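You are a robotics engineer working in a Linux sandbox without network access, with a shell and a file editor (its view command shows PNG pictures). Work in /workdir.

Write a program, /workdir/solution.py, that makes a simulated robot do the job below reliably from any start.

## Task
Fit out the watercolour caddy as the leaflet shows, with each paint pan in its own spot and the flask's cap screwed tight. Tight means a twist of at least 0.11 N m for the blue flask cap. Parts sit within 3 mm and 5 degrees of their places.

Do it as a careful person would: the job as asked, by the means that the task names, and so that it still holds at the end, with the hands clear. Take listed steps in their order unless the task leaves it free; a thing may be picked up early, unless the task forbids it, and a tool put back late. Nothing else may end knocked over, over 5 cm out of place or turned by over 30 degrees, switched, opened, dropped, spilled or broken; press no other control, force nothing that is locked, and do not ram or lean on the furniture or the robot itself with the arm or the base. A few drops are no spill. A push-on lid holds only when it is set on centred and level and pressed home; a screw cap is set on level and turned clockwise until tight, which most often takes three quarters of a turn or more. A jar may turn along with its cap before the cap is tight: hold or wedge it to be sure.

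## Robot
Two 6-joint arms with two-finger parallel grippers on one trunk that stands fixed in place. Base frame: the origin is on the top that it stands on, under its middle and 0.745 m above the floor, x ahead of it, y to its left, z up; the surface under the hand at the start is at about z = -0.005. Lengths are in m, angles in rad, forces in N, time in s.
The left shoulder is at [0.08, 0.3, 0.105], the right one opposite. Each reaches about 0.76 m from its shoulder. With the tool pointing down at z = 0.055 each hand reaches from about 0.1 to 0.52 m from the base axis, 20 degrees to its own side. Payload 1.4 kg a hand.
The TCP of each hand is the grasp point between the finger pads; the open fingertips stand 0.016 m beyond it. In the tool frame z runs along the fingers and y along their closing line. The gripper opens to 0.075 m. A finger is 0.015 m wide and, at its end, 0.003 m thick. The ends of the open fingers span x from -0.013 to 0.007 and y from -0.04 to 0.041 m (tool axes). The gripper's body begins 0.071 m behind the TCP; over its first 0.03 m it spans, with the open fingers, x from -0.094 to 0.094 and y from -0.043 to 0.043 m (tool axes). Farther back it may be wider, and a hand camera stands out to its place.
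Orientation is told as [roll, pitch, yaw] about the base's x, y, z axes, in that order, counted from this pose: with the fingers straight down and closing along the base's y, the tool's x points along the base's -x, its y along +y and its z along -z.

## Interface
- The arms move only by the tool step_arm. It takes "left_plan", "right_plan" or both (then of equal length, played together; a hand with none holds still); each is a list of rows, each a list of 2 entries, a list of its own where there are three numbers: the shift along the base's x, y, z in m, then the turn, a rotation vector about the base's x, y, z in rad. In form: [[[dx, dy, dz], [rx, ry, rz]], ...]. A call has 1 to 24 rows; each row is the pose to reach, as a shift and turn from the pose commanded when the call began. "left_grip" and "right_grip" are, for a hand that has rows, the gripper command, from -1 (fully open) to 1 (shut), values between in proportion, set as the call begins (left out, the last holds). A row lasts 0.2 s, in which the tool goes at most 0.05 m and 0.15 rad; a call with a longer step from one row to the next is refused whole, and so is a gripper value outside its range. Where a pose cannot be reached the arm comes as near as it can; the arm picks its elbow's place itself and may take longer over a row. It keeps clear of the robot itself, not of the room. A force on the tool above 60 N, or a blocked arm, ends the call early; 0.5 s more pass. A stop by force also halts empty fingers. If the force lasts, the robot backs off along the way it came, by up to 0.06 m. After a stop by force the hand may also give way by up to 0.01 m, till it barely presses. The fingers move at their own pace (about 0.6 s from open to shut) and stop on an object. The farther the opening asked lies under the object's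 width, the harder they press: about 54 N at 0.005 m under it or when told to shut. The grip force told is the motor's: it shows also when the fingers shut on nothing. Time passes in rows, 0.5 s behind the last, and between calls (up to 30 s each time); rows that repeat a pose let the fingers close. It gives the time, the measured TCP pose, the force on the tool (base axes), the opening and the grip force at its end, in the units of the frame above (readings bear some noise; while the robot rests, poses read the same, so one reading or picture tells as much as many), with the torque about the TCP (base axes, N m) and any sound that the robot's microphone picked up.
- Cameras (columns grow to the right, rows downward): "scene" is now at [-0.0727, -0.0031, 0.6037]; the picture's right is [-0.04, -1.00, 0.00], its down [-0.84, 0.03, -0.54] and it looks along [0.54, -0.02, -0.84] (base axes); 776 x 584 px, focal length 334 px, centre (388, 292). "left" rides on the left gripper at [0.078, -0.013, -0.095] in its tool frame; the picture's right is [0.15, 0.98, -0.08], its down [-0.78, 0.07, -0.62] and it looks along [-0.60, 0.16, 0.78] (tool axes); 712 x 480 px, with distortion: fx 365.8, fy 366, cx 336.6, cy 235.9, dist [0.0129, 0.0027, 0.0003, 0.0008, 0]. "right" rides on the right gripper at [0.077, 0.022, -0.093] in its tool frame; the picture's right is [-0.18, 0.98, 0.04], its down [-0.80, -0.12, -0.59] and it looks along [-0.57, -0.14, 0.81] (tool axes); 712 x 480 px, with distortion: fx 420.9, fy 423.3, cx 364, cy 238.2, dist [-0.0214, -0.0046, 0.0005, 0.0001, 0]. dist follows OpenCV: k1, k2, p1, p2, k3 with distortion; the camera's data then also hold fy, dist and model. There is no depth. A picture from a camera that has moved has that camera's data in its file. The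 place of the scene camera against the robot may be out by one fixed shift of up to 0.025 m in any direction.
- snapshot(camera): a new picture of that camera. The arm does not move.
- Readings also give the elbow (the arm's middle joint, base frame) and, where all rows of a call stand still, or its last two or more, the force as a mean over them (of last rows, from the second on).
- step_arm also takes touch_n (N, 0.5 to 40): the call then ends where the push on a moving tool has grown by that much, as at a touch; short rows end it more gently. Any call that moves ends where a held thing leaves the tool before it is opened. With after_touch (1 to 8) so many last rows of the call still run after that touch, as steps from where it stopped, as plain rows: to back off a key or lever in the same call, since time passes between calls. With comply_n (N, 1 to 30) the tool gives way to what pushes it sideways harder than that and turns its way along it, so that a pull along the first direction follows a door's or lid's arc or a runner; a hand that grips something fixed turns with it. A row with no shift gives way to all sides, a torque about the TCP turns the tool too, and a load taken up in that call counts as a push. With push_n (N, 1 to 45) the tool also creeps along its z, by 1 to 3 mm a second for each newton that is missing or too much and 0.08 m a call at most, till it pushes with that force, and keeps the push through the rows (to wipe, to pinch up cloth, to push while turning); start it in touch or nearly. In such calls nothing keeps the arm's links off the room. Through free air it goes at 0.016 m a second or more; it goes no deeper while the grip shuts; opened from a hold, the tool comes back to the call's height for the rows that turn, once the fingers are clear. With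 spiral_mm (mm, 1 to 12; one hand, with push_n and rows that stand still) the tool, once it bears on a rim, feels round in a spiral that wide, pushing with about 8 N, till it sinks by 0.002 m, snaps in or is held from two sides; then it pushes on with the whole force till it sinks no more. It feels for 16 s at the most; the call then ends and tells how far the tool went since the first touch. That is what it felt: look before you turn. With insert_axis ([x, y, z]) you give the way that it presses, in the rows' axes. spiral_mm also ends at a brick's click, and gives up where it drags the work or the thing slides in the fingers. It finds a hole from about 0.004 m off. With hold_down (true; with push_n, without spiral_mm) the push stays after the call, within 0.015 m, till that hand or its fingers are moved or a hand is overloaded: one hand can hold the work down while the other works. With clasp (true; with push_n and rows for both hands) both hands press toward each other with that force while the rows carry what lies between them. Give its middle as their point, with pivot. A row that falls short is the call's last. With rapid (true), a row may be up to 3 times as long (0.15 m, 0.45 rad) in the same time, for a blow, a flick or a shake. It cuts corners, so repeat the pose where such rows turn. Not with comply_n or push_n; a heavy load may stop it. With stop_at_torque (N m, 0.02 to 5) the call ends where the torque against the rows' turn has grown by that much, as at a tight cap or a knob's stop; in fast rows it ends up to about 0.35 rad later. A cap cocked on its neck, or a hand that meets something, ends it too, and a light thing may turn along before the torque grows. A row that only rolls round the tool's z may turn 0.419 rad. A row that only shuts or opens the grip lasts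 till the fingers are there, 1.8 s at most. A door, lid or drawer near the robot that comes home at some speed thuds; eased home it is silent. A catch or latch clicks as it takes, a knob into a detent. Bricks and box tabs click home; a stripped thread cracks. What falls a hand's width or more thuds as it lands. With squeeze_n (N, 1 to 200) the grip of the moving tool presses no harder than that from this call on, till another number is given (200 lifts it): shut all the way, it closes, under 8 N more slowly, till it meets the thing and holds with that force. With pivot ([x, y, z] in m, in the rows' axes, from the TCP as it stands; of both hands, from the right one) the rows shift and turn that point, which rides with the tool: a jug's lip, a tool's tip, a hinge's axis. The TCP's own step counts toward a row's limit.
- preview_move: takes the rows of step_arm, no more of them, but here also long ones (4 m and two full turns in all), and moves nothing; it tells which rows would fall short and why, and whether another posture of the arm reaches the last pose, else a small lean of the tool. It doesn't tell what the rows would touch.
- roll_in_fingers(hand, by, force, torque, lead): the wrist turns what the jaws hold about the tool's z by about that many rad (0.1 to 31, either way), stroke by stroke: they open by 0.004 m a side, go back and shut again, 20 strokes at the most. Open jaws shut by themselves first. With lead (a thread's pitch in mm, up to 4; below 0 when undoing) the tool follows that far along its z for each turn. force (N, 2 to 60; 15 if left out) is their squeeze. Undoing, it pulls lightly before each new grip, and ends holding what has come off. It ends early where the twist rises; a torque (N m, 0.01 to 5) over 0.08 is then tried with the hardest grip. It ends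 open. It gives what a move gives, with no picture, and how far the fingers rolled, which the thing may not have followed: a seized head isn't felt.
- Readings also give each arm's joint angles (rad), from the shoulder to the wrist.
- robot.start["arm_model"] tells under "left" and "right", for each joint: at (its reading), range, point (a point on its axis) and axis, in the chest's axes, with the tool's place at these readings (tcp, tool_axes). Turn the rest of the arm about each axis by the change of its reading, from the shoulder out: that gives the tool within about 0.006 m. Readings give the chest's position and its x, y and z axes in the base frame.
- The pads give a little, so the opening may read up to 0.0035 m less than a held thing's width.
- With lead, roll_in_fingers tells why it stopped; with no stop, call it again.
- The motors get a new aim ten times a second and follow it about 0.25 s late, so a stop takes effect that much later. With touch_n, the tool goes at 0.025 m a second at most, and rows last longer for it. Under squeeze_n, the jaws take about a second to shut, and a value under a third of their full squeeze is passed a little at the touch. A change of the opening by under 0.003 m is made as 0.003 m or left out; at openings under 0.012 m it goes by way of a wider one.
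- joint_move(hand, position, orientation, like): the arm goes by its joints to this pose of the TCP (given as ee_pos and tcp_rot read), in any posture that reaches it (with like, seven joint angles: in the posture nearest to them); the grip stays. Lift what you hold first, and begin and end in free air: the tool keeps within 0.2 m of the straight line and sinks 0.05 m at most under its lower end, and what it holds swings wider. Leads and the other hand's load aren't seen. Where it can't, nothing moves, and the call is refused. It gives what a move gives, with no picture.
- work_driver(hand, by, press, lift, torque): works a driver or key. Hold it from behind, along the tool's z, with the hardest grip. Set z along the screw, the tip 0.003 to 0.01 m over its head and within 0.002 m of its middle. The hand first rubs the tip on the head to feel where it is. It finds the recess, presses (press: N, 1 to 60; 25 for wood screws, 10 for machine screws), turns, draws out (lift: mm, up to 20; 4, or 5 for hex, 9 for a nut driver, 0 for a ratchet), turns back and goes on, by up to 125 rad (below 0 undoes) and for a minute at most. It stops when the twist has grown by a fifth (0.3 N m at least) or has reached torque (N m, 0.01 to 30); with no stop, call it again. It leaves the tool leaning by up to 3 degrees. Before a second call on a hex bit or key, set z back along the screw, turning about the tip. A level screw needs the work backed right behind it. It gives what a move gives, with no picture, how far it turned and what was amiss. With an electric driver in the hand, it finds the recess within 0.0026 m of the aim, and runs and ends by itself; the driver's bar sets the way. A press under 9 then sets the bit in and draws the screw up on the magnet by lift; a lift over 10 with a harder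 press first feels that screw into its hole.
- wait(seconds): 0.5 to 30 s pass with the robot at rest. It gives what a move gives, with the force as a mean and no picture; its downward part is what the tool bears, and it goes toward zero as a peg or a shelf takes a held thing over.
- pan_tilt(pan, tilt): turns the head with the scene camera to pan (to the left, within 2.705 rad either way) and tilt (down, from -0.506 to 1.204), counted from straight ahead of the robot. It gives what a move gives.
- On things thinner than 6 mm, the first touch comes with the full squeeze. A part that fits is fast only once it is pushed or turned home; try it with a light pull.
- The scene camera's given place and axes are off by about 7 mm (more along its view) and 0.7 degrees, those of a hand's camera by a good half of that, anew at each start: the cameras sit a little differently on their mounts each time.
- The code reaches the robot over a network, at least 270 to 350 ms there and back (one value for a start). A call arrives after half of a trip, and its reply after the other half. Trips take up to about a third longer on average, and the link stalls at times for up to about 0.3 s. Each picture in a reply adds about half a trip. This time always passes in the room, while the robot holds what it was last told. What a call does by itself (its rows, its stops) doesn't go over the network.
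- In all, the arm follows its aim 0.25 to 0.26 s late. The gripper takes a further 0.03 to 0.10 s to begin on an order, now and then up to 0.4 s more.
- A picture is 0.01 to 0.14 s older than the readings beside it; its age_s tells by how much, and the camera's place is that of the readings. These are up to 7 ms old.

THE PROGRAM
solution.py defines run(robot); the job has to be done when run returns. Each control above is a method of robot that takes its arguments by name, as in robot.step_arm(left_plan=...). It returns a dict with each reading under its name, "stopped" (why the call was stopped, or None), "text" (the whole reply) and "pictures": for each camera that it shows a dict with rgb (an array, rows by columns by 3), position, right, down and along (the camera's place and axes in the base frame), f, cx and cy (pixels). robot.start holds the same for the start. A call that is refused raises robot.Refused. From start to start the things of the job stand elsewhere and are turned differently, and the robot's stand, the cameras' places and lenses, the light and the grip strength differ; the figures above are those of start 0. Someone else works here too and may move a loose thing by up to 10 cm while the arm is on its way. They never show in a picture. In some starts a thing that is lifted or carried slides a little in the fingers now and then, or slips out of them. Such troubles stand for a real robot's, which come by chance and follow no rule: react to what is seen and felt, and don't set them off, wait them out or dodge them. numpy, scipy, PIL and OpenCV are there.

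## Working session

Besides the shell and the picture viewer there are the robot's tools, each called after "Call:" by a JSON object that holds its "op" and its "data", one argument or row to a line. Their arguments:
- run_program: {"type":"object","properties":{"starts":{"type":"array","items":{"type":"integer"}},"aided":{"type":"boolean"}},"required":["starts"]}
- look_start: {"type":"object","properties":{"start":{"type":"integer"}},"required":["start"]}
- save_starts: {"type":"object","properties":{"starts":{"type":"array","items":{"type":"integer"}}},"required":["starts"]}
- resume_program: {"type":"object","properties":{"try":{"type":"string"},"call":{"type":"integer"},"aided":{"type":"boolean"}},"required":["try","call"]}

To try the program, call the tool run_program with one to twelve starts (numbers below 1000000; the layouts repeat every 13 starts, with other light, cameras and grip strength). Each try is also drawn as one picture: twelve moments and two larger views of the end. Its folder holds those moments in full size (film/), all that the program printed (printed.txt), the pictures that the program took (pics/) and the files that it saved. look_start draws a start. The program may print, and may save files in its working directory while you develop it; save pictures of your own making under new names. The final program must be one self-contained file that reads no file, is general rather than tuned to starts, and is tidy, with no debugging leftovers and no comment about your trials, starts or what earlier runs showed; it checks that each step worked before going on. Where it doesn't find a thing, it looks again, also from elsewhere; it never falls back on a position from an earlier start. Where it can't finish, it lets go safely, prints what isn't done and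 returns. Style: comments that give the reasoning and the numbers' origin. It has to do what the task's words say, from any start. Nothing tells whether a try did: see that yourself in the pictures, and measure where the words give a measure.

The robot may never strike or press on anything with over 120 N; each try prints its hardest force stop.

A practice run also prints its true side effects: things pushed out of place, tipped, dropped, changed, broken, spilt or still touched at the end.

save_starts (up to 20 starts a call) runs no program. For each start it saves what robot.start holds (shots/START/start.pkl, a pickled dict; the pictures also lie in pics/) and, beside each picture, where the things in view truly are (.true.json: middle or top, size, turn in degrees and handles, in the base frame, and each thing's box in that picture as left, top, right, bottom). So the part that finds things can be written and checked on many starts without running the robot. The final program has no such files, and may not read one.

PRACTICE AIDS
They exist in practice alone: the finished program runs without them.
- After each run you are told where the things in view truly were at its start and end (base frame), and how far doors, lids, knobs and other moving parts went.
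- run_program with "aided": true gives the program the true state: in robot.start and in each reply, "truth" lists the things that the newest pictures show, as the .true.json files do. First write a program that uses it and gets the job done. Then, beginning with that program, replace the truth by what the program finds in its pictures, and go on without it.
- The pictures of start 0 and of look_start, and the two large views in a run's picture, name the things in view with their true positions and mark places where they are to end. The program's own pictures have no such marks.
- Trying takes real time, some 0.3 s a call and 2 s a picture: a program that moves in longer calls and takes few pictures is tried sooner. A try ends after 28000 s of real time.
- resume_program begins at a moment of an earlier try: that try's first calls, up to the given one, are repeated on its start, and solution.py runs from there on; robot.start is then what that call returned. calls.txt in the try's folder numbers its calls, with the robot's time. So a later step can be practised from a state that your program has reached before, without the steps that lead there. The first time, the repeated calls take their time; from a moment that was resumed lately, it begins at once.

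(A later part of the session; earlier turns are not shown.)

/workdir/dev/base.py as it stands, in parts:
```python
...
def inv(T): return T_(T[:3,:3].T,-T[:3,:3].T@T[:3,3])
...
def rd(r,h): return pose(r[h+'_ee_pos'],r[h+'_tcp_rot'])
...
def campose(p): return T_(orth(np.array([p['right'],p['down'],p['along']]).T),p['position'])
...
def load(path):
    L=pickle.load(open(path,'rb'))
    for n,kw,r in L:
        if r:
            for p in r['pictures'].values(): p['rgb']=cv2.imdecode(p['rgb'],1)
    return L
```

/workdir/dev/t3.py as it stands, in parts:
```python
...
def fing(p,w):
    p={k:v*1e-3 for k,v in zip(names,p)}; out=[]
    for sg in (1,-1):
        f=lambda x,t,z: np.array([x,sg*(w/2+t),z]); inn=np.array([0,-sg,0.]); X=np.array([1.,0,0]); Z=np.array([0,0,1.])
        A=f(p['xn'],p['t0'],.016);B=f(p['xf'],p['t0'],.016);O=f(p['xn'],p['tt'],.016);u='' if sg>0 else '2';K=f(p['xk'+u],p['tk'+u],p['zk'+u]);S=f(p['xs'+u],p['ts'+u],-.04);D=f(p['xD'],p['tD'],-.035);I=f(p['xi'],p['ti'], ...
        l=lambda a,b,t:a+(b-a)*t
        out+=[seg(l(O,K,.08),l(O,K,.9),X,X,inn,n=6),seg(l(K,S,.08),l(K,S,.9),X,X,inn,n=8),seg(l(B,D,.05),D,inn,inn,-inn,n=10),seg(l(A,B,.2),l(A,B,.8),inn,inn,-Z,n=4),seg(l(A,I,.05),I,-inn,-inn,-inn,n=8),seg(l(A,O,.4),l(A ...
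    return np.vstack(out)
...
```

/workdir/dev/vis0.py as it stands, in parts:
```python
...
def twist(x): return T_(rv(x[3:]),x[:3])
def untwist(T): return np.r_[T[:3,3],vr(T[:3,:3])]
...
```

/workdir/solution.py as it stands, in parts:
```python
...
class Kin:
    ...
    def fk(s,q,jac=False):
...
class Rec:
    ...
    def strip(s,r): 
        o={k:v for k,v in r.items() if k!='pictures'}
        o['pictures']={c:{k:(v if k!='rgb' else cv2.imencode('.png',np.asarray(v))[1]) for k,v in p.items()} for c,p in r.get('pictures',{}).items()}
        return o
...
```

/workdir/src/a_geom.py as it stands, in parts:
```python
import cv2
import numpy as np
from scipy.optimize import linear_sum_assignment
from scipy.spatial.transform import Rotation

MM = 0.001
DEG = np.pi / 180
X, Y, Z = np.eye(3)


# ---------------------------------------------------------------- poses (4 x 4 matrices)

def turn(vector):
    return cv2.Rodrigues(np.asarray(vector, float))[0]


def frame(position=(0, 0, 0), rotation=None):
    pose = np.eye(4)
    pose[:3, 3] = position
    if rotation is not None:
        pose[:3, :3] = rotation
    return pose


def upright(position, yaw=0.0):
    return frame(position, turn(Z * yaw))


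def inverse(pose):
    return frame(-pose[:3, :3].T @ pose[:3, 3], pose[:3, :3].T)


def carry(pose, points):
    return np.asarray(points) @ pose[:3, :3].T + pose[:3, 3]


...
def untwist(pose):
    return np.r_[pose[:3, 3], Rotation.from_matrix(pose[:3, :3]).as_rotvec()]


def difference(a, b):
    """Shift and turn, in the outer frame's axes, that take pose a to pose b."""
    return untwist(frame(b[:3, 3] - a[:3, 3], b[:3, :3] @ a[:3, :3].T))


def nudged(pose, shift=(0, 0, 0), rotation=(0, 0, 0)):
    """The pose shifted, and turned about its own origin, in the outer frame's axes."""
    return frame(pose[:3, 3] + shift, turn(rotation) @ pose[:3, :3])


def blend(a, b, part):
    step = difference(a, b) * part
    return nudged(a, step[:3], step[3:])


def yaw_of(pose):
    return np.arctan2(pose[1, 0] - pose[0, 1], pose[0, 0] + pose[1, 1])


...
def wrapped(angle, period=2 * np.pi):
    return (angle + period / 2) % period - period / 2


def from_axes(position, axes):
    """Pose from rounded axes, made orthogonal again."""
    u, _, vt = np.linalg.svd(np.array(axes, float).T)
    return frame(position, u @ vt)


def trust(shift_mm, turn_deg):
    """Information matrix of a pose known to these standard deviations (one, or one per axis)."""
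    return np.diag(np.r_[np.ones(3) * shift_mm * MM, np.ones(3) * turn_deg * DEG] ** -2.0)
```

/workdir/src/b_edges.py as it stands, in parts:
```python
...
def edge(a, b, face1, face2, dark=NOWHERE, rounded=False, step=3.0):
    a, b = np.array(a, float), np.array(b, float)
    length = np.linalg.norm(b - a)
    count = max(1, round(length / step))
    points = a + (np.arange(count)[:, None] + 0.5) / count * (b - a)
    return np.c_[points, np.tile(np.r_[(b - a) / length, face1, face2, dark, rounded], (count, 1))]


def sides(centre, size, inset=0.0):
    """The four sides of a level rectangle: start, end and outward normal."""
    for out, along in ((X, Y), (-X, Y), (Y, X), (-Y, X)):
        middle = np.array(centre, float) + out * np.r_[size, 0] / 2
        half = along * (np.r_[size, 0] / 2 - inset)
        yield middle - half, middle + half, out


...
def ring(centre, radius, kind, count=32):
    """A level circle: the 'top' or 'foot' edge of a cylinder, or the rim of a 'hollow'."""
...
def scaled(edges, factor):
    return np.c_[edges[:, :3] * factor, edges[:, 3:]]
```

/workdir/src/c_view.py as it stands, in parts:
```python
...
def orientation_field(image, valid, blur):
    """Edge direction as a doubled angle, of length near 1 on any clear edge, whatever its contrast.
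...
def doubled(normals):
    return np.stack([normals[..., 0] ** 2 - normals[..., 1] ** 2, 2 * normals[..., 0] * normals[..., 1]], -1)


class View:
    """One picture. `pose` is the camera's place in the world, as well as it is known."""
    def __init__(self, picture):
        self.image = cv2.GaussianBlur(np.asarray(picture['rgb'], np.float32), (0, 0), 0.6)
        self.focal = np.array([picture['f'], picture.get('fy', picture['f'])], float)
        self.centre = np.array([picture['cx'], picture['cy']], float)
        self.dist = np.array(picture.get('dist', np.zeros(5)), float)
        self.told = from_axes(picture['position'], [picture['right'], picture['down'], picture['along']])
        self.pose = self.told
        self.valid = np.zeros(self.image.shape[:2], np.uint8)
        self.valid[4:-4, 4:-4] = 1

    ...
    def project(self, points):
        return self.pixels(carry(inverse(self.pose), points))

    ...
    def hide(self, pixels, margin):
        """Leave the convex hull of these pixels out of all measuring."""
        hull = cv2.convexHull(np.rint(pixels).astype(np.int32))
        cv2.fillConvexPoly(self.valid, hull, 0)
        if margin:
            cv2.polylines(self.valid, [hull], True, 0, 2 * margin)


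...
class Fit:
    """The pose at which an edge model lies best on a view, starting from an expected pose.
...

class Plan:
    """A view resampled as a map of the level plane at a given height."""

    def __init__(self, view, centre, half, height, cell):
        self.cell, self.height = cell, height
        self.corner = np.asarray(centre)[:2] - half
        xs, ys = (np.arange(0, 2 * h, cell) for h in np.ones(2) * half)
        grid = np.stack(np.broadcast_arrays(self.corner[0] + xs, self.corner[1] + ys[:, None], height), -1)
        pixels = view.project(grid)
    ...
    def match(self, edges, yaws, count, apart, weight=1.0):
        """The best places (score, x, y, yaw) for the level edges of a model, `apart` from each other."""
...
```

View /workdir/v/a.jpg

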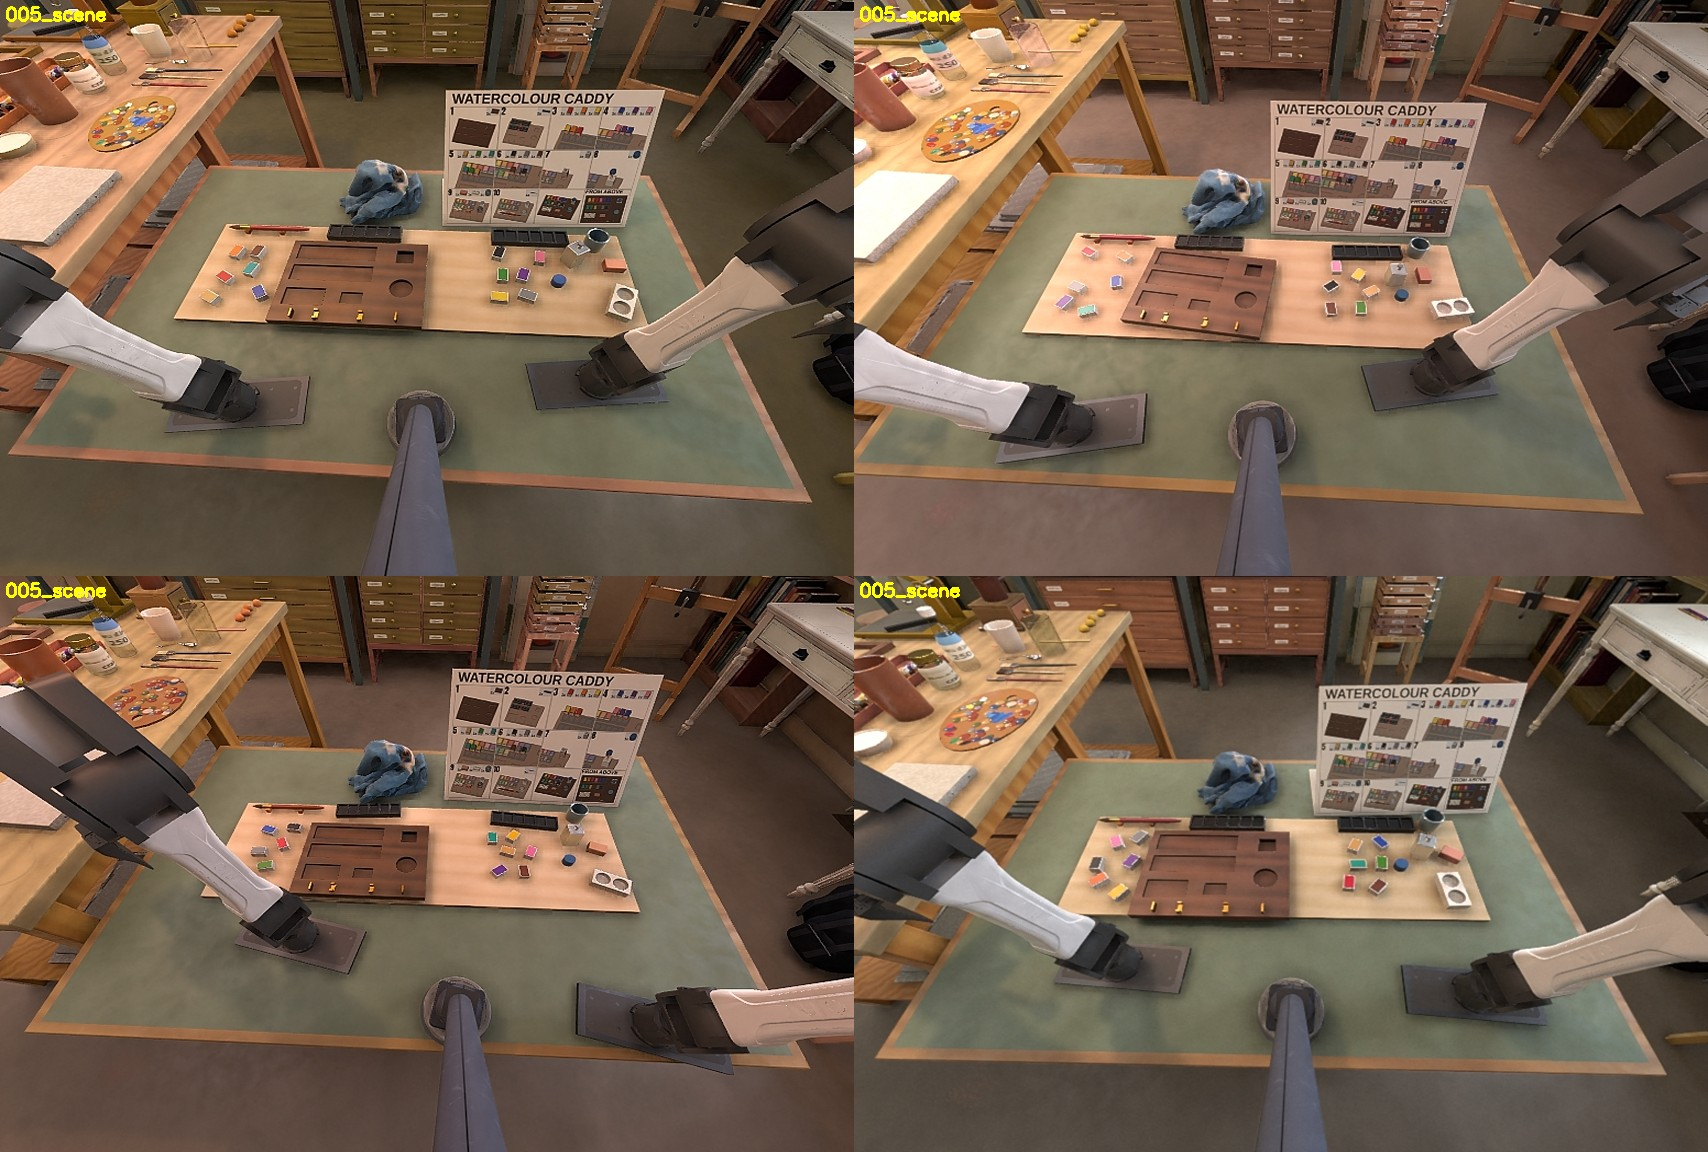

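```bash
cd /workdir && python3 - <<'E'
import pickle,sys,numpy as np
sys.path.insert(0,'dev')
from vis0 import *
n,p,X=pickle.load(open('dev/fing.pkl','rb')); print((X.mean(0)*1e3).round(2),(X.std(0)*1e3).round(2),len(X))
s=pickle.load(open('shots/0/start.pkl','rb')); M=inv(campose(s['pictures']['left']))@rd(s,'left')
print((untwist(inv(M)@twist(X.mean(0))@M)*1e3).round(2))
E
```

```text
[ 0.61  0.55 -0.67 -0.    0.21 -0.16] [2.45 3.21 4.56 2.2  1.96 3.57] 44
[ 0.07  0.56 -0.91 -0.07 -0.01 -0.26]
```

```bash
cd /workdir && python3 - <<'E'
s=open('src/a_geom.py').read()
s=s.replace("from scipy.optimize import linear_sum_assignment\nfrom scipy.spatial.transform import Rotation\n","from scipy.optimize import least_squares, linear_sum_assignment\n")
s=s.replace("return np.r_[pose[:3, 3], Rotation.from_matrix(pose[:3, :3]).as_rotvec()]","return np.concatenate([pose[:3, 3], cv2.Rodrigues(pose[:3, :3])[0].ravel()])")
s=s.replace("X, Y, Z = np.eye(3)\n",'''X, Y, Z = np.eye(3)


class Trouble(Exception):
    """A step did not go as planned; the message says how."""
''')
open('src/a_geom.py','w').write(s)
E
cat > src/e_arm.py <<'E'
# ---------------------------------------------------------------- one arm
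# The world frame is nearly the base frame, but with z = 0 on the board and tied to the caddy as
# first seen. Each arm learns its own errors against that frame. Paths are lists of joint angles.

JOINTS = [0, 1, 3, 4, 5, 6]  # the third of the seven readings is a dummy
# A joint rests this far behind its command (measured; each arm then adapts it), and the link this
# much farther behind the motor.
FRICTION = np.array([5.0, 11.5, 10.0, 11.0, 9.5, 7.0]) / 1000
BACKLASH = np.array([2.3, 0.6, 0.0, 1.4, 1.8, 1.0]) / 1000
# An arm's errors, typical value and spread: shift of the base (3), offsets of the joints (6),
# their sag per metre of the hand's lever (6), and shift of the TCP on the hand (3).
TYPICAL_ERRORS = np.r_[np.zeros(9), 0, 0.015, 0.04, 0.1, 0.02, 0, np.zeros(3)]
ERROR_SPREAD = np.r_[[0.02] * 3, 0.03, 0.02, 0.025, [0.045] * 3, 1e-4, 0.015, 0.03, 0.03, 0.03, 1e-4, [0.0015] * 3]
HAND_CENTRE = np.array([-35, 0, -85]) * MM
FULL_OPENING = 75 * MM
TIP = 16 * MM  # from the TCP to the fingertips
DOWN = np.diag([-1.0, 1.0, -1.0])


def pointing(position, yaw, lean=0.0, side=0.0):
    """Tool pose with the fingers down, the camera facing along `yaw`, leant ahead and sideways."""
    return frame(position, turn(Z * yaw) @ turn(-Y * lean) @ turn(X * side) @ DOWN)


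class Arm:
    def __init__(self, robot, side):
        self.robot, self.side = robot, side
        model, chest = robot.start['arm_model'][side], np.array(robot.start['chest position'])
        self.rest, self.limits = np.array(model['at'])[JOINTS], np.array(model['range'])[JOINTS]
        self.points, axes = np.array(model['point'])[JOINTS] + chest, np.array(model['axis'])[JOINTS]
        self.axes = axes / np.linalg.norm(axes, axis=1, keepdims=True)
        self.rest_tool = from_axes(chest + model['tcp'], model['tool_axes'])
        self.screws = np.zeros((6, 4, 4))
        self.screws[:, :3, :3] = np.cross(np.eye(3), self.axes[:, None])
        self.screws[:, :3, 3] = np.cross(self.points, self.axes)
        self.errors, self.friction = TYPICAL_ERRORS.copy(), FRICTION.copy()
        self.mount = inverse(self.rest_tool) @ View(robot.start['pictures'][side]).pose
        self.sense = np.zeros(6)  # the way each joint last moved, from -1 to 1
        self.aim, self.aim_known = self.rest_tool, False  # the command that rows are counted from
        self.read(robot.start)

    def read(self, reply):
        self.motors = np.array(reply[self.side + '_joint angles'])[JOINTS]
        self.q = self.motors - BACKLASH * self.sense
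        self.opening = reply[self.side + '_opening']
        self.force, self.moment = np.array(reply[self.side + '_wrist_force']), np.array(reply[self.side + '_moment'])

    def chain(self, q):
        """Tool pose and Jacobian as the robot itself reckons them."""
        angles = (q - self.rest)[:, None, None]
        links = np.eye(4) + np.sin(angles) * self.screws + (1 - np.cos(angles)) * (self.screws @ self.screws)
        for i in range(1, 6):
            links[i] = links[i - 1] @ links[i]
        tool = links[5] @ self.rest_tool
        axes = np.einsum('ijk,ik->ij', links[:, :3, :3], self.axes)
        points = np.einsum('ijk,ik->ij', links[:, :3, :3], self.points) + links[:, :3, 3]
        return tool, np.vstack([np.cross(axes, tool[:3, 3] - points).T, axes.T])

    def true_chain(self, q):
        """Tool pose and Jacobian in the world, with the arm's errors taken into account."""
        shift, offsets, sags, tcp = np.split(self.errors, [3, 9, 15])
        tool, jacobian = self.chain(q + offsets)
        centre = tool[:3, :3] @ HAND_CENTRE
        sag = jacobian @ (-sags * (jacobian[2] + jacobian[3] * centre[1] - jacobian[4] * centre[0]))
        return nudged(tool, shift + sag[:3] + tool[:3, :3] @ tcp, sag[3:]), jacobian

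    def tool(self, q=None):
        return self.true_chain(self.q if q is None else q)[0]

    def bearing(self, position):
        offset = position - self.points[0] - self.errors[:3]
        return np.arctan2(offset[1], offset[0])

    def solve(self, pose, near=None):
        """Joint angles for a tool pose, or None. The margin to the limits leaves room for the friction's lead."""
        if near is None:
            bearing = self.bearing(carry(pose, HAND_CENTRE))
            near = np.array([-bearing, 0.4, 1.6, 1.1, np.pi / 2, wrapped(yaw_of(pose @ frame(rotation=DOWN)) - bearing)])
        q = np.array(near, float)
        for _ in range(15):
            tool, jacobian = self.true_chain(q)
            miss = difference(tool, pose)
            if np.abs(miss).max() < 3e-5:
                return q if (q > self.limits[:, 0] + 0.03).all() and (q < self.limits[:, 1] - 0.03).all() else None
            step = np.linalg.solve(jacobian.T @ jacobian + 1e-6 * np.eye(6), jacobian.T @ miss)
            q += step * min(1, 0.5 / np.abs(step).max())
        return None

    def leant(self, pose, leans=(0, 0.1, 0.2, 0.3, 0.45)):
        """Joint angles for the pose, leant outward as little as the arm's reach needs."""
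        bearing = self.bearing(pose[:3, 3])
        for lean in leans:
            q = self.solve(nudged(pose, rotation=lean * np.array([np.sin(bearing), -np.cos(bearing), 0])))
            if q is not None:
                return q
        return None

    def through(self, poses, near):
        """Joint angles for a row of neighbouring poses, or None."""
        path = []
        for pose in poses:
            near = self.solve(pose, near)
            if near is None:
                return None
            path.append(near)
        return path

    def rows(self, corners, stride=0.04, ease=True):
        """Rows from the present angles through the corners, ending gently so that no joint overshoots."""
        corners = np.array([self.q] + list(corners))
        lengths = [0.0]
        for a, b in zip(corners, corners[1:]):
            motion = self.chain((a + b) / 2)[1] @ (b - a)
            # A row may hold 0.05 m or 0.15 rad, hence the third.
            lengths.append(max(np.linalg.norm(motion[:3]), np.linalg.norm(motion[3:]) / 3, 1e-6))
        along = np.cumsum(lengths)
        marks = [0.0]
        while marks[-1] < along[-1]:
            left = along[-1] - marks[-1]
            step = min(stride, 0.012 + marks[-1], 0.002 + 0.6 * left) if ease else stride
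            marks.append(min(marks[-1] + step, along[along > marks[-1]][0]))
        return np.array([np.interp(marks[1:], along, joint) for joint in corners.T]).T

    def play(self, rows, free=True, opening=None, **options):
        """Play rows of joint angles, leading each joint by its friction.

        After a move through free air the rest of the error corrects the command and the friction.
        """
        poses, before, last = [], self.q, self.aim
        for q in rows:
            self.sense = np.clip(self.sense + (q - before) / 0.0015, -1, 1)
            pose = self.chain(q + self.sense * (self.friction + BACKLASH))[0]
            step = difference(last, pose)
            parts = int(max(np.linalg.norm(step[:3]) / 0.048, np.linalg.norm(step[3:]) / 0.145)) + 1
            poses += [blend(last, pose, (part + 1) / parts) for part in range(parts)]
            before, last = q, pose
        if opening is not None:
            options[self.side + '_grip'] = float(np.clip(1 - 2 * opening / FULL_OPENING, -1, 1))
        start = self.q
        for chunk in np.array_split(poses, (len(poses) + 23) // 24):
            plan = [difference(self.aim, pose).reshape(2, 3).tolist() for pose in chunk]
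            reply = self.robot.step_arm(**{self.side + '_plan': plan}, **options)
            self.read(reply)
            self.aim = chunk[-1]
            if reply['stopped'] or 'out of reach' in reply['text']:
                note('STOP', self.side, reply['stopped'], reply['text'])  #dbg
                self.aim, self.aim_known = self.chain(self.motors)[0], False
                raise Trouble(f"the {self.side} arm was stopped: {reply['stopped'] or 'out of reach'}")
        miss = self.q - before
        note('play', self.side, len(poses), free, (miss * 1e3).round(1), (difference(self.tool(before), self.tool()) * 1e3).round(1), self.force, 'w %.1f' % (self.opening * 1e3))  #dbg
        if free:
            driven = (np.abs(self.sense) == 1) & (np.abs(before - start) > 0.01)
            miss = np.where(driven, np.clip(miss, -0.01, 0.01), 0) if self.aim_known else miss
            shift = self.chain(self.q)[1] @ miss * (0.3 if self.aim_known else 1.0)
            self.aim = nudged(self.aim, shift[:3], shift[3:])
            if self.aim_known:
                self.friction = np.clip(self.friction - 0.1 * miss * self.sense, 0.5 * FRICTION, 1.6 * FRICTION)
            self.aim_known = True

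    def move(self, corners, stride=0.04, **options):
        self.play(list(self.rows(corners, stride)) + [corners[-1]], **options)

    def snapshot(self):
        view = View(self.robot.snapshot(camera=self.side)['pictures'][self.side])
        view.pose = self.tool() @ self.mount
        return view
E
cat > src/d_parts.py <<'E'
# ---------------------------------------------------------------- the hand (mm, tool axes)
# Measured on the fingers' outlines in the hand cameras' pictures; `out` is the distance outward
# from a finger's inner face.

def finger_edges(opening):
    edges = []
    for side in (1, -1):
        at = lambda x, out, z: np.array([x, side * (opening / MM / 2 + out), z])
        inward = -side * Y
        edges += [edge(at(6.8, 3.2, 14), at(7.0, 7.1, -8.4), X, X, inward),
                  edge(at(7.0, 8.5, -13.4), at(7.1, 18.3, -37.1), X, X, inward),
                  edge(at(6.8, 1.0, 16), at(6.8, 1.9, 16), X, X, -Z, step=0.45),
                  edge(at(4.2, 0, 16), at(-3.8, 0, 16), inward, inward, -Z, step=2),
                  edge(at(-8.6, 0.1, 13.4), at(-49.7, 2.1, -35), inward, inward, -inward, step=5)]
    return scaled(np.vstack(edges), MM)


def finger_section(side, opening, z, count=2):
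    """Points round a finger at height z of the tool."""
    heights = (-55, -40, -11, 16)
    xs = np.linspace(np.interp(z, heights, (-66, -54, -29.4, -6.4)), 7, count)
    outs = np.interp(z, heights, (2, 2, 1, 0)), np.interp(z, heights, (24, 19.5, 7.6, 2.9))
    return np.array([(x, side * (opening / MM / 2 + out), z) for x in xs for out in outs]) * MM


def hide_hand(view, tool, opening):
    for side in (1, -1):
        for heights in ((16, -11), (-11, -40, -55)):
            view.hide(view.project(carry(tool, np.vstack([finger_section(side, opening, z) for z in heights]))), 4)
    rail = np.array([(x, y, z) for x in (-90, 22) for y in (-65, 65) for z in (-55, -80)]) * MM
    view.hide(view.project(carry(tool, rail)), 4)


# ---------------------------------------------------------------- the things (mm at size 1)
# Measured by fitting edges in pictures from many sides. At one start all things are larger or
# smaller by the same factor. A thing's origin is the middle of its foot. The caddy's x points away
# from the robot, its y to the left.

DECK = 20  # height of the caddy's top face
POCKETS = {'far rack': ((72.1, 44.9), (41.2, 161.3), 6), 'near rack': ((15.05, 44.9), (41.2, 161.3), 6),
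           'dish': ((-45.95, 84.9), (41.3, 77.4), 6), 'eraser': ((-45.9, -5.2), (27.2, 41.0), 6),
           'flask': ((66.0, -95.3), (35.0, 35.0), 12), 'cup': ((-18.0, -95.25), None, 10)}
CADDY_EDGES = np.vstack(
    [edge(a, b, Z, Z, step=6) for a, b, _ in sides((0, 0, DECK), (210, 280), 2)]
    + [rim((*centre, DECK), size, 5) if size else ring((*centre, DECK), 22.57, 'hollow')
       for centre, size, _ in POCKETS.values()])
E
python3 - <<'E'
s=open('/workdir/src/c_view.py').read()
s=s.replace("""        self.told = from_axes(picture['position'], [picture['right'], picture['down'], picture['along']])
        self.pose = self.told
""","""        self.pose = from_axes(picture['position'], [picture['right'], picture['down'], picture['along']])
""")
s=s.replace('''class Plan:''','''def likeliest(view, edges, poses, blur, count=1):
    """Those of the given poses at which most of a model's edges lie along the picture's edges."""
    field = orientation_field(view.image, view.valid, blur)
    edges = edges[::len(edges) // 150 + 1]
    scores = []
    for batch in np.array_split(inverse(view.pose) @ poses, len(poses) // 500 + 1):
        rotations = batch[:, :3, :3].transpose(0, 2, 1)
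        points = edges[:, :3] @ rotations + batch[:, None, :3, 3]
        pixels = view.pixels(points)
        tangent = view.pixels(points + 1e-3 * edges[:, 3:6] @ rotations) - pixels
        wanted = -doubled(tangent / (np.linalg.norm(tangent, axis=2, keepdims=True) + 1e-12))
        scores.append((cv2.remap(field, pixels.astype(np.float32), None, cv2.INTER_NEAREST) * wanted).sum((1, 2)))
    return [poses[i] for i in np.argsort(-np.concatenate(scores))[:count]]


class Plan:''')
open('/workdir/src/c_view.py','w').write(s)
E
cat > src/f_calib.py <<'E'
# ---------------------------------------------------------------- calibration

def grid(*axes):
    return np.stack(np.meshgrid(*axes, indexing='ij'), -1).reshape(-1, len(axes))


def spot_caddy(view):
    """Pose and size of the caddy in a picture of the scene camera, or None."""
    plan = Plan(view, (0.33, 0.0), np.array([0.33, 0.6]), DECK * MM, 2.5 * MM)
    places = [plan.match(scaled(CADDY_EDGES, size * MM), np.arange(-45, 46, 3) * DEG, 1, 0)[0] + (size,)
              for size in np.arange(0.88, 1.13, 0.03)]
    _, x, y, yaw, size = max(places)
    fit = Fit(view, scaled(CADDY_EDGES, size * MM), upright((x, y, 0), yaw), trust((10, 10, 5), (0.7, 0.7, 3)),
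              reaches=(3, 2, 2))
    note('caddy in scene', np.round(max(places), 3), fit.quality, fit.seen)  #dbg
    return (upright(fit.pose[:3, 3] * (1, 1, 0), yaw_of(fit.pose)), size) if fit.quality > 0.4 else None


def find_mount(arm, views):
    """Where the camera sits on the hand. In the mean of the views only the fingers stay sharp."""
    mean = copy(views[0])
    mean.image, mean.pose = sum(view.image for view in views) / len(views), arm.mount
    edges = finger_edges(arm.opening)
    # The mount is told to about 4 mm and 0.3 degrees.
    shifts = grid(np.arange(-12, 12.1), np.arange(-12, 12.1), np.arange(-12, 12.1, 3)) @ arm.mount[:3, :3].T
    start = likeliest(mean, edges, np.array([frame(shift * MM) for shift in shifts]), 2.0)[0]
    fit = Fit(mean, edges, np.eye(4), trust(5, 0.25), start=start, reaches=(6, 5, 4, 3, 2, 2))
    note('mount', arm.side, (untwist(fit.pose) * 1e3).round(1), fit.quality)  #dbg
    if fit.quality < 0.6:
        raise Trouble(f'the {arm.side} camera does not show the fingers')
    return inverse(fit.pose) @ arm.mount


def find_caddy(view, edges, expected, blockers=()):
    """Fit the caddy in a hand's view that may be aimed wrongly by up to 10 degrees."""
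    swings = grid(np.arange(-10, 10.1, 0.8), np.arange(-10, 10.1, 0.8), np.arange(-6, 6.1, 2)) * DEG
    in_camera = inverse(view.pose) @ expected
    poses = np.array([view.pose @ frame(rotation=turn(swing)) @ in_camera for swing in swings])
    fits = [Fit(view, edges, expected, trust(30, 6), blockers, start, (10, 8, 5, 3, 2, 2))
            for start in likeliest(view, edges, poses, 3.0, 4)]
    return max(fits, key=lambda fit: fit.quality * fit.count)


def calibrate(arms, sightings, caddy, size):
    """Set the arms' errors from sightings (arm, angles, fit, camera) of the caddy, and return the true size.

    The caddy was fitted at the given size: if it is larger, it was that much farther away.
    """
    rows = []
    for arm, q, fit, camera in sightings:
        seen = inverse(camera) @ fit.pose
        # Beside the fit's own error, the arm's model leaves 0.6 mm and 0.2 degrees at the tool.
        in_tool = arm.mount @ seen
        spread = np.array([untwist(inverse(in_tool) @ twist(step) @ in_tool)
                           for step in np.diag([0.6 * MM] * 3 + [0.2 * DEG] * 3)])
        covariance = spread.T @ spread + 2 * np.linalg.inv(fit.information + trust(30, 6))
        rows.append((arm, q, seen, np.linalg.inv(np.linalg.cholesky(covariance))))

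    def misses(unknowns):
        for arm, own in zip(arms, unknowns[1:].reshape(len(arms), -1)):
            arm.errors = TYPICAL_ERRORS + own * ERROR_SPREAD
        growth = 1 + 0.05 * unknowns[0]
        return np.array([weight @ untwist(inverse(frame(seen[:3, 3] * growth, seen[:3, :3]))
                                          @ inverse(arm.tool(q) @ arm.mount) @ caddy)
                         for arm, q, seen, weight in rows])

    unknowns, trusted = np.zeros(1 + len(arms) * len(ERROR_SPREAD)), np.ones((len(rows), 1))
    for _ in range(3):
        unknowns = least_squares(lambda u: np.r_[(misses(u) * trusted).ravel(), u], unknowns,
                                 diff_step=None, max_nfev=4).x
        wrong = np.sqrt((misses(unknowns) ** 2).mean(1, keepdims=True))
        trusted = 1 / (1 + (wrong / 3) ** 2)
    note('calib', wrong.ravel().round(1), [(arm.errors * 1e3).round(0) for arm in arms])  #dbg
    for arm in arms:
        if sum(row[0] is arm and miss < 3 for row, miss in zip(rows, wrong)) < 6:
            raise Trouble(f'the {arm.side} camera did not see the caddy well enough')
    return size * (1 + 0.05 * unknowns[0])
E
sed -i 's/^import cv2$/from copy import copy\n\nimport cv2/' src/a_geom.py
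cat > dev/dbg.py <<'E'
import pickle, time as _time, sys as _sys
np.set_printoptions(precision=3, suppress=True, linewidth=220)
_LOG = None; _CALLS = [0]; _STORE = []
def note(*a):
    global _LOG
    if _LOG is None: _LOG = open('notes.txt', 'w') if 'runs' in __import__('os').getcwd() else _sys.stdout
    print(f'[{_CALLS[0]}]', *[round(x, 3) if isinstance(x, float) else x for x in a], file=_LOG, flush=True)
def store(*a):
    with open('store.pkl', 'ab') as f: pickle.dump((_CALLS[0],) + a, f)
class Counted:
    def __init__(s, r): s.r = r; s.start = r.start; s.Refused = r.Refused; s.last = r.start; s.truth = r.start.get('truth')
    def __getattr__(s, n):
        def f(**kw):
            r = getattr(s.r, n)(**kw); _CALLS[0] += 1; s.last = r
            if n == 'snapshot' and r.get('truth'): s.truth = r['truth']
            for l in r['text'].split('\n'):
                if n != 'snapshot' and not l.startswith(('left_', 'right_', 'time_s', 'chest', 'head pan', 'left joints allow', 'right joints allow')) and l.strip(): note('TEXT', l)
            return r
        return f
E
cat > dev/x1.py <<'E'
def run(robot):
    robot = Counted(robot); t0=_time.process_time()
    arms = [Arm(robot, s) for s in ('left', 'right')]
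    def park(arm):
        b = 60 * DEG * np.sign(arm.points[0, 1])
        arm.move([arm.solve(pointing(arm.points[0] * (1, 1, 0) + turn(Z * b) @ (0.2, 0, 0.13), b))])
    for arm in arms: park(arm)
    robot.pan_tilt(pan=0.0, tilt=1.0)
    caddy, size = spot_caddy(View(robot.snapshot(camera='scene')['pictures']['scene']))
    tr = {t['name']: t for t in robot.truth}
    sightings = []
    for arm in arms:
        views = []
        toward = arm.bearing(caddy[:3, 3]); dist = np.linalg.norm((caddy[:3, 3] - arm.points[0])[:2])
        for k, (roll, lean, side, z, far) in enumerate([(0, .3, 0, .14, 0), (.7, 0, .2, .11, -.05), (1.5, -.2, 0, .13, .03), (1.5, .25, -.2, .11, -.04), (.4, -.25, -.2, .11, .04), (0, 0, .2, .15, -.08),
                                         (-.5, -.25, .2, .11, .03), (-1.5, .25, .2, .13, -.04), (-1.5, -.2, 0, .11, .03), (-.7, .1, -.2, .14, -.06)]):
            yaw = toward + roll
            for back in np.arange(0, 0.3, 0.02):
                p = caddy[:3, 3] + turn(Z * toward) @ (far - back - (0.06 if dist > .4 else 0), 0, z) - turn(Z * yaw) @ X * (0.02 + 0.15 * lean)
                q = arm.leant(pointing(p, yaw, lean, side), (0, .1, .2))
                if q is not None: break
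            arm.move([q]); v = arm.snapshot(); views.append((arm.q, v)); store('calview', arm.side, arm.q, arm.sense)
        arm.mount = find_mount(arm, [v for _, v in views])
        for q, v in views:
            v.pose = arm.tool(q) @ arm.mount; hide_hand(v, arm.tool(q), arm.opening)
            fit = find_caddy(v, scaled(CADDY_EDGES, size * MM), caddy)
            note('sight', arm.side, fit.quality, fit.seen, (difference(caddy, fit.pose) * 1e3).round(0))
            if fit.quality > .5 and fit.seen > .15: sightings.append((arm, q, fit, v.pose))
        del views
        park(arm)
    size = calibrate(arms, sightings, caddy, size)
    c = tr['walnut watercolour caddy']; note('size', size, c['size'][0] / .28, 'cpu', _time.process_time() - t0)
    W = caddy @ inverse(upright((*c['centre'][:2], c['foot_top_z'][0]), np.radians(c['yaw'] + 90)))
    store('calib', size, caddy, W, [(a.errors, a.mount) for a in arms], robot.truth)
    def orbit(arm, p, name):
        b = arm.bearing(p)
        for roll, lean in [(-1.8, 0), (-1.2, .4), (-.6, 0), (0, .3), (0, -.3), (.6, .4), (1.2, 0), (1.8, .4)]:
            for back in np.arange(0, .1, .02):
                q = arm.leant(pointing(p + Z * .1 - turn(Z * (b + roll)) @ X * (0.0 + .11 * lean) - turn(Z * b) @ X * back, b + roll, lean), (0, .15, .3))
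                if q is not None and carry(inverse(caddy) @ arm.tool(q), np.array([(-.094, .06, -.071), (-.094, -.06, -.071)]))[:, 0].max() < .2: break
            else: continue
            arm.move([q]); v = arm.snapshot(); store('view', arm.side, name, v.pose, arm.tool(), arm.opening, robot.truth)
    orbit(arms[0], carry(caddy, (.15, .24, 0)), 'brush'); park(arms[0])
    orbit(arms[1], carry(caddy, (.1, -.46, 0)), 'cup'); orbit(arms[1], carry(caddy, (.0, -.45, 0)), 'dish'); orbit(arms[1], carry(caddy, (.1, -.33, 0)), 'rack')
    park(arms[1]); note('fric', [a.friction * 1e3 for a in arms])
E
cat > dev/build.py <<'E'
import sys,glob,re
parts=[open(f).read().strip('\n') for f in sorted(glob.glob('/workdir/src/*.py'))]
text='\n\n\n'.join(parts)+'\n'
if sys.argv[1:]==['final']:
    text=''.join(l for l in text.splitlines(True) if not l.rstrip().endswith('#dbg'))
else:
    text+='\n\n'+open('/workdir/dev/dbg.py').read()+''.join('\n\n'+open(f).read() for f in sys.argv[1:])
compile(text,'solution.py','exec'); open('/workdir/solution.py','w').write(text); print(len(text.splitlines()),'lines')
E
python3 dev/build.py dev/x1.py && python3 - <<'E'
import solution as S, pickle, time, numpy as np, sys
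sys.path.insert(0,'dev'); import base,glob
class R: pass
r=R(); r.start=pickle.load(open('shots/0/start.pkl','rb'))
a=S.Arm(r,'left'); k=base.Kin(r.start,'left'); q=a.rest+.2
print(np.abs(a.chain(q)[0]-k.fk(q)).max(), np.abs(a.chain(q)[1]-k.fk(q,True)[1]).max())
t=time.time()
for i in range(100): q=a.solve(S.pointing((.35,.1,.03),-1.5))
print(q,(time.time()-t)*10,'ms'); print(a.rows([q]).shape)
for d in sorted(glob.glob('runs/005_*')):
    L=base.load(d+'/log.pkl'); p=[r for n,k,r in L if n=='snapshot'][0]; t=time.time(); c,s=S.spot_caddy(S.View(p['pictures']['scene'])); T=[x for x in p['truth'] if 'caddy' in x['name']][0]
    print(c[:2,3],np.degrees(S.yaw_of(c)),s,T['centre'],T['yaw']+90,T['size'][0]/.28,time.time()-t)
E
```

```text
724 lines
3.3306690738754696e-16 2.220446049250313e-16
[ 0.6937  0.4629  1.6157  1.0484  1.5709 -0.8063] 0.40935516357421875 ms
(16, 6)
[0] caddy in scene [ 0.68   0.332  0.125 -0.105  1.06 ] 0.901 1.0
[0.3349 0.1268] -6.096498132897635 1.06 [0.305, 0.12, 0.024] -7.0 1.032142857142857 3.6168453693389893
[0] caddy in scene [ 0.588  0.32   0.093 -0.262  0.97 ] 0.809 1.0
[0.3246 0.094 ] -16.703641827322603 0.9700000000000001 [0.313, 0.084, 0.018] -17.0 0.9535714285714285 3.580688238143921
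[0] caddy in scene [0.664 0.26  0.18  0.105 1.   ] 0.869 1.0
[0.2566 0.18  ] 6.322284003622803 1.0 [0.253, 0.187, 0.018] 6.0 0.9964285714285714 3.5527307987213135
[0] caddy in scene [0.671 0.27  0.263 0.209 1.   ] 0.902 1.0
[0.2734 0.2653] 12.970681943266161 1.0 [0.259, 0.251, 0.018] 13.0 0.932142857142857 3.5193674564361572
[0] caddy in scene [0.627 0.272 0.175 0.052 1.09 ] 0.849 1.0
[0.2707 0.1737] 3.9652720258223124 1.0900000000000003 [0.275, 0.174, 0.02] 4.0 1.0785714285714285 3.504141092300415
[0] caddy in scene [0.643 0.265 0.148 0.    1.   ] 0.854 1.0
[0.265  0.1487] -1.04580920453384 1.0 [0.256, 0.143, 0.026] -1.0 0.975 3.375808000564575
```

Call:
{"op": "run_program", "data": {
  "starts": [26,27,32,35],
  "aided": true
}}

```text
start 26: the program crashed; ended at 62 s after 27 calls; force stops 0; side effects: none; picture: runs/006_start26/film.png
truly, at the start (base frame, m): walnut watercolour caddy middle [0.305, 0.12, 0.024], turned -97.0 degrees; black pan rack middle [0.453, 0.102, 0.015], turned 83.0 degrees; black pan rack middle [0.409, -0.26, 0.015], turned 83.0 degrees; yellow paint pan middle [0.245, -0.165, 0.015], turned -11.0 degrees; orange paint pan middle [0.41, 0.376, 0.015], turned 71.0 degrees; red paint pan middle [0.336, 0.383, 0.015], turned 143.0 degrees; pink paint pan middle [0.347, -0.268, 0.015], turned -104.0 degrees; purple paint pan middle [0.299, -0.222, 0.015], turned 65.0 degrees; blue paint pan middle [0.289, 0.304, 0.015], turned -61.0 degrees; teal paint pan middle [0.355, 0.334, 0.015], turned 69.0 degrees; green paint pan middle [0.301, -0.181, 0.015], turned -101.0 degrees; beige paint pan middle [0.284, 0.4, 0.015], turned -34.0 degrees; brown paint pan middle [0.407, 0.331, 0.015], turned -109.0 degrees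; grey paint pan middle [0.245, -0.22, 0.015], turned -29.0 degrees; black paint pan middle [0.365, -0.184, 0.015], turned 65.0 degrees; square water flask middle [0.337, -0.334, 0.04], turned -154.0 degrees
truly, at the end (base frame, m): walnut watercolour caddy middle [0.305, 0.12, 0.024], turned -97.0 degrees; black pan rack middle [0.453, 0.102, 0.015], turned 83.0 degrees; black pan rack middle [0.409, -0.26, 0.015], turned 83.0 degrees; yellow paint pan middle [0.245, -0.165, 0.015], turned -11.0 degrees; orange paint pan middle [0.41, 0.376, 0.015], turned 71.0 degrees; red paint pan middle [0.336, 0.383, 0.015], turned 143.0 degrees; pink paint pan middle [0.347, -0.268, 0.015], turned -104.0 degrees; purple paint pan middle [0.299, -0.222, 0.015], turned 65.0 degrees; blue paint pan middle [0.289, 0.304, 0.015], turned -61.0 degrees; teal paint pan middle [0.355, 0.334, 0.015], turned 69.0 degrees; green paint pan middle [0.301, -0.181, 0.015], turned -101.0 degrees; beige paint pan middle [0.284, 0.4, 0.015], turned -34.0 degrees; brown paint pan middle [0.407, 0.331, 0.015], turned -109.0 degrees; grey paint pan middle [0.245, -0.22, 0.015], turned -29.0 degrees; black paint pan middle [0.365, -0.184, 0.015], turned 65.0 degrees; square water flask middle [0.337, -0.334, 0.04], turned -154.0 degrees
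Traceback (most recent call last):
  File "solution.py", line 701, in run
    arm.move([q]); v = arm.snapshot(); views.append((arm.q, v)); store('calview', arm.side, arm.q, arm.sense)
    ~~~~~~~~^^^^^
  File "solution.py", line 572, in move
    self.play(list(self.rows(corners, stride)) + [corners[-1]], **options)
                   ~~~~~~~~~^^^^^^^^^^^^^^^^^
  File "solution.py", line 521, in rows
    corners = np.array([self.q] + list(corners))
ValueError: setting an array element with a sequence. The requested array has an inhomogeneous shape after 1 dimensions. The detected shape was (2,) + inhomogeneous part.

start 27: the program crashed; ended at 63 s after 27 calls; force stops 0; side effects: none; picture: runs/006_start27/film.png
truly, at the start (base frame, m): walnut watercolour caddy middle [0.313, 0.084, 0.018], turned -107.0 degrees; black pan rack middle [0.454, 0.068, 0.01], turned 79.0 degrees; black pan rack middle [0.373, -0.273, 0.01], turned 81.0 degrees; yellow paint pan middle [0.309, -0.237, 0.01], turned 47.0 degrees; orange paint pan middle [0.432, 0.253, 0.01], turned 138.0 degrees; red paint pan middle [0.458, 0.331, 0.01], turned 141.0 degrees; pink paint pan middle [0.338, -0.196, 0.01], turned 82.0 degrees; purple paint pan middle [0.319, 0.356, 0.01], turned 56.0 degrees; blue paint pan middle [0.36, 0.262, 0.01], turned -84.0 degrees; teal paint pan middle [0.291, 0.309, 0.01], turned -168.0 degrees; green paint pan middle [0.223, -0.218, 0.01], turned 78.0 degrees; beige paint pan middle [0.261, -0.25, 0.01], turned -158.0 degrees; brown paint pan middle [0.229, -0.16, 0.01], turned 87.0 degrees; grey paint pan middle [0.357, 0.339, 0.01], turned 147.0 degrees; black paint pan middle [0.286, -0.172, 0.01], turned -152.0 degrees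; square water flask middle [0.289, -0.306, 0.033], turned 79.0 degrees
truly, at the end (base frame, m): walnut watercolour caddy middle [0.313, 0.084, 0.018], turned -107.0 degrees; black pan rack middle [0.454, 0.068, 0.01], turned 79.0 degrees; black pan rack middle [0.373, -0.273, 0.01], turned 81.0 degrees; yellow paint pan middle [0.309, -0.237, 0.01], turned 47.0 degrees; orange paint pan middle [0.432, 0.253, 0.01], turned 138.0 degrees; red paint pan middle [0.458, 0.331, 0.01], turned 141.0 degrees; pink paint pan middle [0.338, -0.196, 0.01], turned 82.0 degrees; purple paint pan middle [0.319, 0.356, 0.01], turned 56.0 degrees; blue paint pan middle [0.36, 0.262, 0.01], turned -84.0 degrees; teal paint pan middle [0.291, 0.309, 0.01], turned -168.0 degrees; green paint pan middle [0.223, -0.218, 0.01], turned 78.0 degrees; beige paint pan middle [0.261, -0.25, 0.01], turned -158.0 degrees; brown paint pan middle [0.229, -0.16, 0.01], turned 87.0 degrees; grey paint pan middle [0.357, 0.339, 0.01], turned 147.0 degrees; black paint pan middle [0.286, -0.172, 0.01], turned -152.0 degrees; square water flask middle [0.289, -0.306, 0.033], turned 79.0 degrees
Traceback (most recent call last):
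  File "solution.py", line 701, in run
    arm.move([q]); v = arm.snapshot(); views.append((arm.q, v)); store('calview', arm.side, arm.q, arm.sense)
    ~~~~~~~~^^^^^
  File "solution.py", line 572, in move
    self.play(list(self.rows(corners, stride)) + [corners[-1]], **options)
                   ~~~~~~~~~^^^^^^^^^^^^^^^^^
  File "solution.py", line 521, in rows
    corners = np.array([self.q] + list(corners))
ValueError: setting an array element with a sequence. The requested array has an inhomogeneous shape after 1 dimensions. The detected shape was (2,) + inhomogeneous part.

start 32: the program crashed; ended at 65 s after 28 calls; force stops 0; side effects: none; picture: runs/006_start32/film.png
truly, at the start (base frame, m): walnut watercolour caddy middle [0.259, 0.251, 0.018], turned -77.0 degrees; black pan rack middle [0.405, 0.296, 0.01], turned 106.0 degrees; black pan rack middle [0.464, -0.057, 0.01], turned 97.0 degrees; yellow paint pan middle [0.407, -0.039, 0.01], turned 66.0 degrees; orange paint pan middle [0.154, 0.487, 0.01], turned -72.0 degrees; red paint pan middle [0.253, 0.436, 0.01], turned 131.0 degrees; pink paint pan middle [0.369, -0.081, 0.01], turned 78.0 degrees; purple paint pan middle [0.301, -0.024, 0.01], turned 50.0 degrees; blue paint pan middle [0.284, 0.485, 0.01], turned 174.0 degrees; teal paint pan middle [0.389, 0.004, 0.01], turned -78.0 degrees; green paint pan middle [0.188, 0.44, 0.01], turned -153.0 degrees; beige paint pan middle [0.359, -0.034, 0.01], turned -5.0 degrees; brown paint pan middle [0.312, -0.072, 0.01], turned -75.0 degrees; grey paint pan middle [0.221, 0.474, 0.01], turned 16.0 degrees; black paint pan middle [0.306, 0.435, 0.01], turned -172.0 degrees; square water flask middle [0.431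, -0.158, 0.032], turned 16.0 degrees
truly, at the end (base frame, m): walnut watercolour caddy middle [0.259, 0.251, 0.018], turned -77.0 degrees; black pan rack middle [0.405, 0.296, 0.01], turned 106.0 degrees; black pan rack middle [0.464, -0.057, 0.01], turned 97.0 degrees; yellow paint pan middle [0.407, -0.039, 0.01], turned 66.0 degrees; orange paint pan middle [0.154, 0.487, 0.01], turned -72.0 degrees; red paint pan middle [0.253, 0.436, 0.01], turned 131.0 degrees; pink paint pan middle [0.369, -0.081, 0.01], turned 78.0 degrees; purple paint pan middle [0.301, -0.024, 0.01], turned 50.0 degrees; blue paint pan middle [0.284, 0.485, 0.01], turned 174.0 degrees; teal paint pan middle [0.389, 0.004, 0.01], turned -78.0 degrees; green paint pan middle [0.188, 0.44, 0.01], turned -153.0 degrees; beige paint pan middle [0.359, -0.034, 0.01], turned -5.0 degrees; brown paint pan middle [0.312, -0.072, 0.01], turned -75.0 degrees; grey paint pan middle [0.221, 0.474, 0.01], turned 16.0 degrees; black paint pan middle [0.306, 0.435, 0.01], turned -172.0 degrees; square water flask middle [0.431, -0.158, 0.032], turned 16.0 degrees
Traceback (most recent call last):
  File "solution.py", line 701, in run
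    arm.move([q]); v = arm.snapshot(); views.append((arm.q, v)); store('calview', arm.side, arm.q, arm.sense)
    ~~~~~~~~^^^^^
  File "solution.py", line 572, in move
    self.play(list(self.rows(corners, stride)) + [corners[-1]], **options)
                   ~~~~~~~~~^^^^^^^^^^^^^^^^^
  File "solution.py", line 521, in rows
    corners = np.array([self.q] + list(corners))
ValueError: setting an array element with a sequence. The requested array has an inhomogeneous shape after 1 dimensions. The detected shape was (2,) + inhomogeneous part.

start 35: the program crashed; ended at 65 s after 27 calls; force stops 0; side effects: none; picture: runs/006_start35/film.png
truly, at the start (base frame, m): walnut watercolour caddy middle [0.266, 0.175, 0.023], turned -83.0 degrees; black pan rack middle [0.414, 0.175, 0.014], turned 98.0 degrees; black pan rack middle [0.441, -0.157, 0.014], turned 91.0 degrees; yellow paint pan middle [0.296, 0.433, 0.014], turned -18.0 degrees; orange paint pan middle [0.267, -0.117, 0.014], turned -130.0 degrees; red paint pan middle [0.27, 0.369, 0.014], turned 148.0 degrees; pink paint pan middle [0.33, -0.159, 0.014], turned 171.0 degrees; purple paint pan middle [0.39, -0.074, 0.014], turned 100.0 degrees; teal paint pan middle [0.206, 0.373, 0.014], turned -152.0 degrees; beige paint pan middle [0.33, -0.115, 0.014], turned -69.0 degrees; brown paint pan middle [0.333, 0.387, 0.014], turned -161.0 degrees; grey paint pan middle [0.388, -0.139, 0.014], turned -97.0 degrees; black paint pan middle [0.288, -0.157, 0.014], turned 119.0 degrees; square water flask middle [0.379, -0.229, 0.037], turned 85.0 degrees; small rinsing cup middle [0.473, -0.271, 0.025], turned 169.0 degrees; twin mixing dish middle [0.295, -0.319, 0.015],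 turned 18.0 degrees
truly, at the end (base frame, m): walnut watercolour caddy middle [0.266, 0.175, 0.023], turned -83.0 degrees; black pan rack middle [0.414, 0.175, 0.014], turned 98.0 degrees; black pan rack middle [0.441, -0.157, 0.014], turned 91.0 degrees; yellow paint pan middle [0.296, 0.433, 0.014], turned -18.0 degrees; orange paint pan middle [0.267, -0.117, 0.014], turned -130.0 degrees; red paint pan middle [0.27, 0.369, 0.014], turned 148.0 degrees; pink paint pan middle [0.33, -0.159, 0.014], turned 171.0 degrees; purple paint pan middle [0.39, -0.074, 0.014], turned 100.0 degrees; blue paint pan middle [0.187, 0.418, 0.014], turned 167.0 degrees; teal paint pan middle [0.206, 0.373, 0.014], turned -152.0 degrees; green paint pan middle [0.233, 0.418, 0.014], turned -147.0 degrees; beige paint pan middle [0.33, -0.115, 0.014], turned -69.0 degrees; brown paint pan middle [0.333, 0.387, 0.014], turned -161.0 degrees; grey paint pan middle [0.388, -0.139, 0.014], turned -97.0 degrees; black paint pan middle [0.288, -0.157, 0.014], turned 119.0 degrees; square water flask middle [0.379, -0.229, 0.037], turned 85.0 degrees
Traceback (most recent call last):
  File "solution.py", line 701, in run
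    arm.move([q]); v = arm.snapshot(); views.append((arm.q, v)); store('calview', arm.side, arm.q, arm.sense)
    ~~~~~~~~^^^^^
  File "solution.py", line 572, in move
    self.play(list(self.rows(corners, stride)) + [corners[-1]], **options)
                   ~~~~~~~~~^^^^^^^^^^^^^^^^^
  File "solution.py", line 521, in rows
    corners = np.array([self.q] + list(corners))
ValueError: setting an array element with a sequence. The requested array has an inhomogeneous shape after 1 dimensions. The detected shape was (2,) + inhomogeneous part.
```

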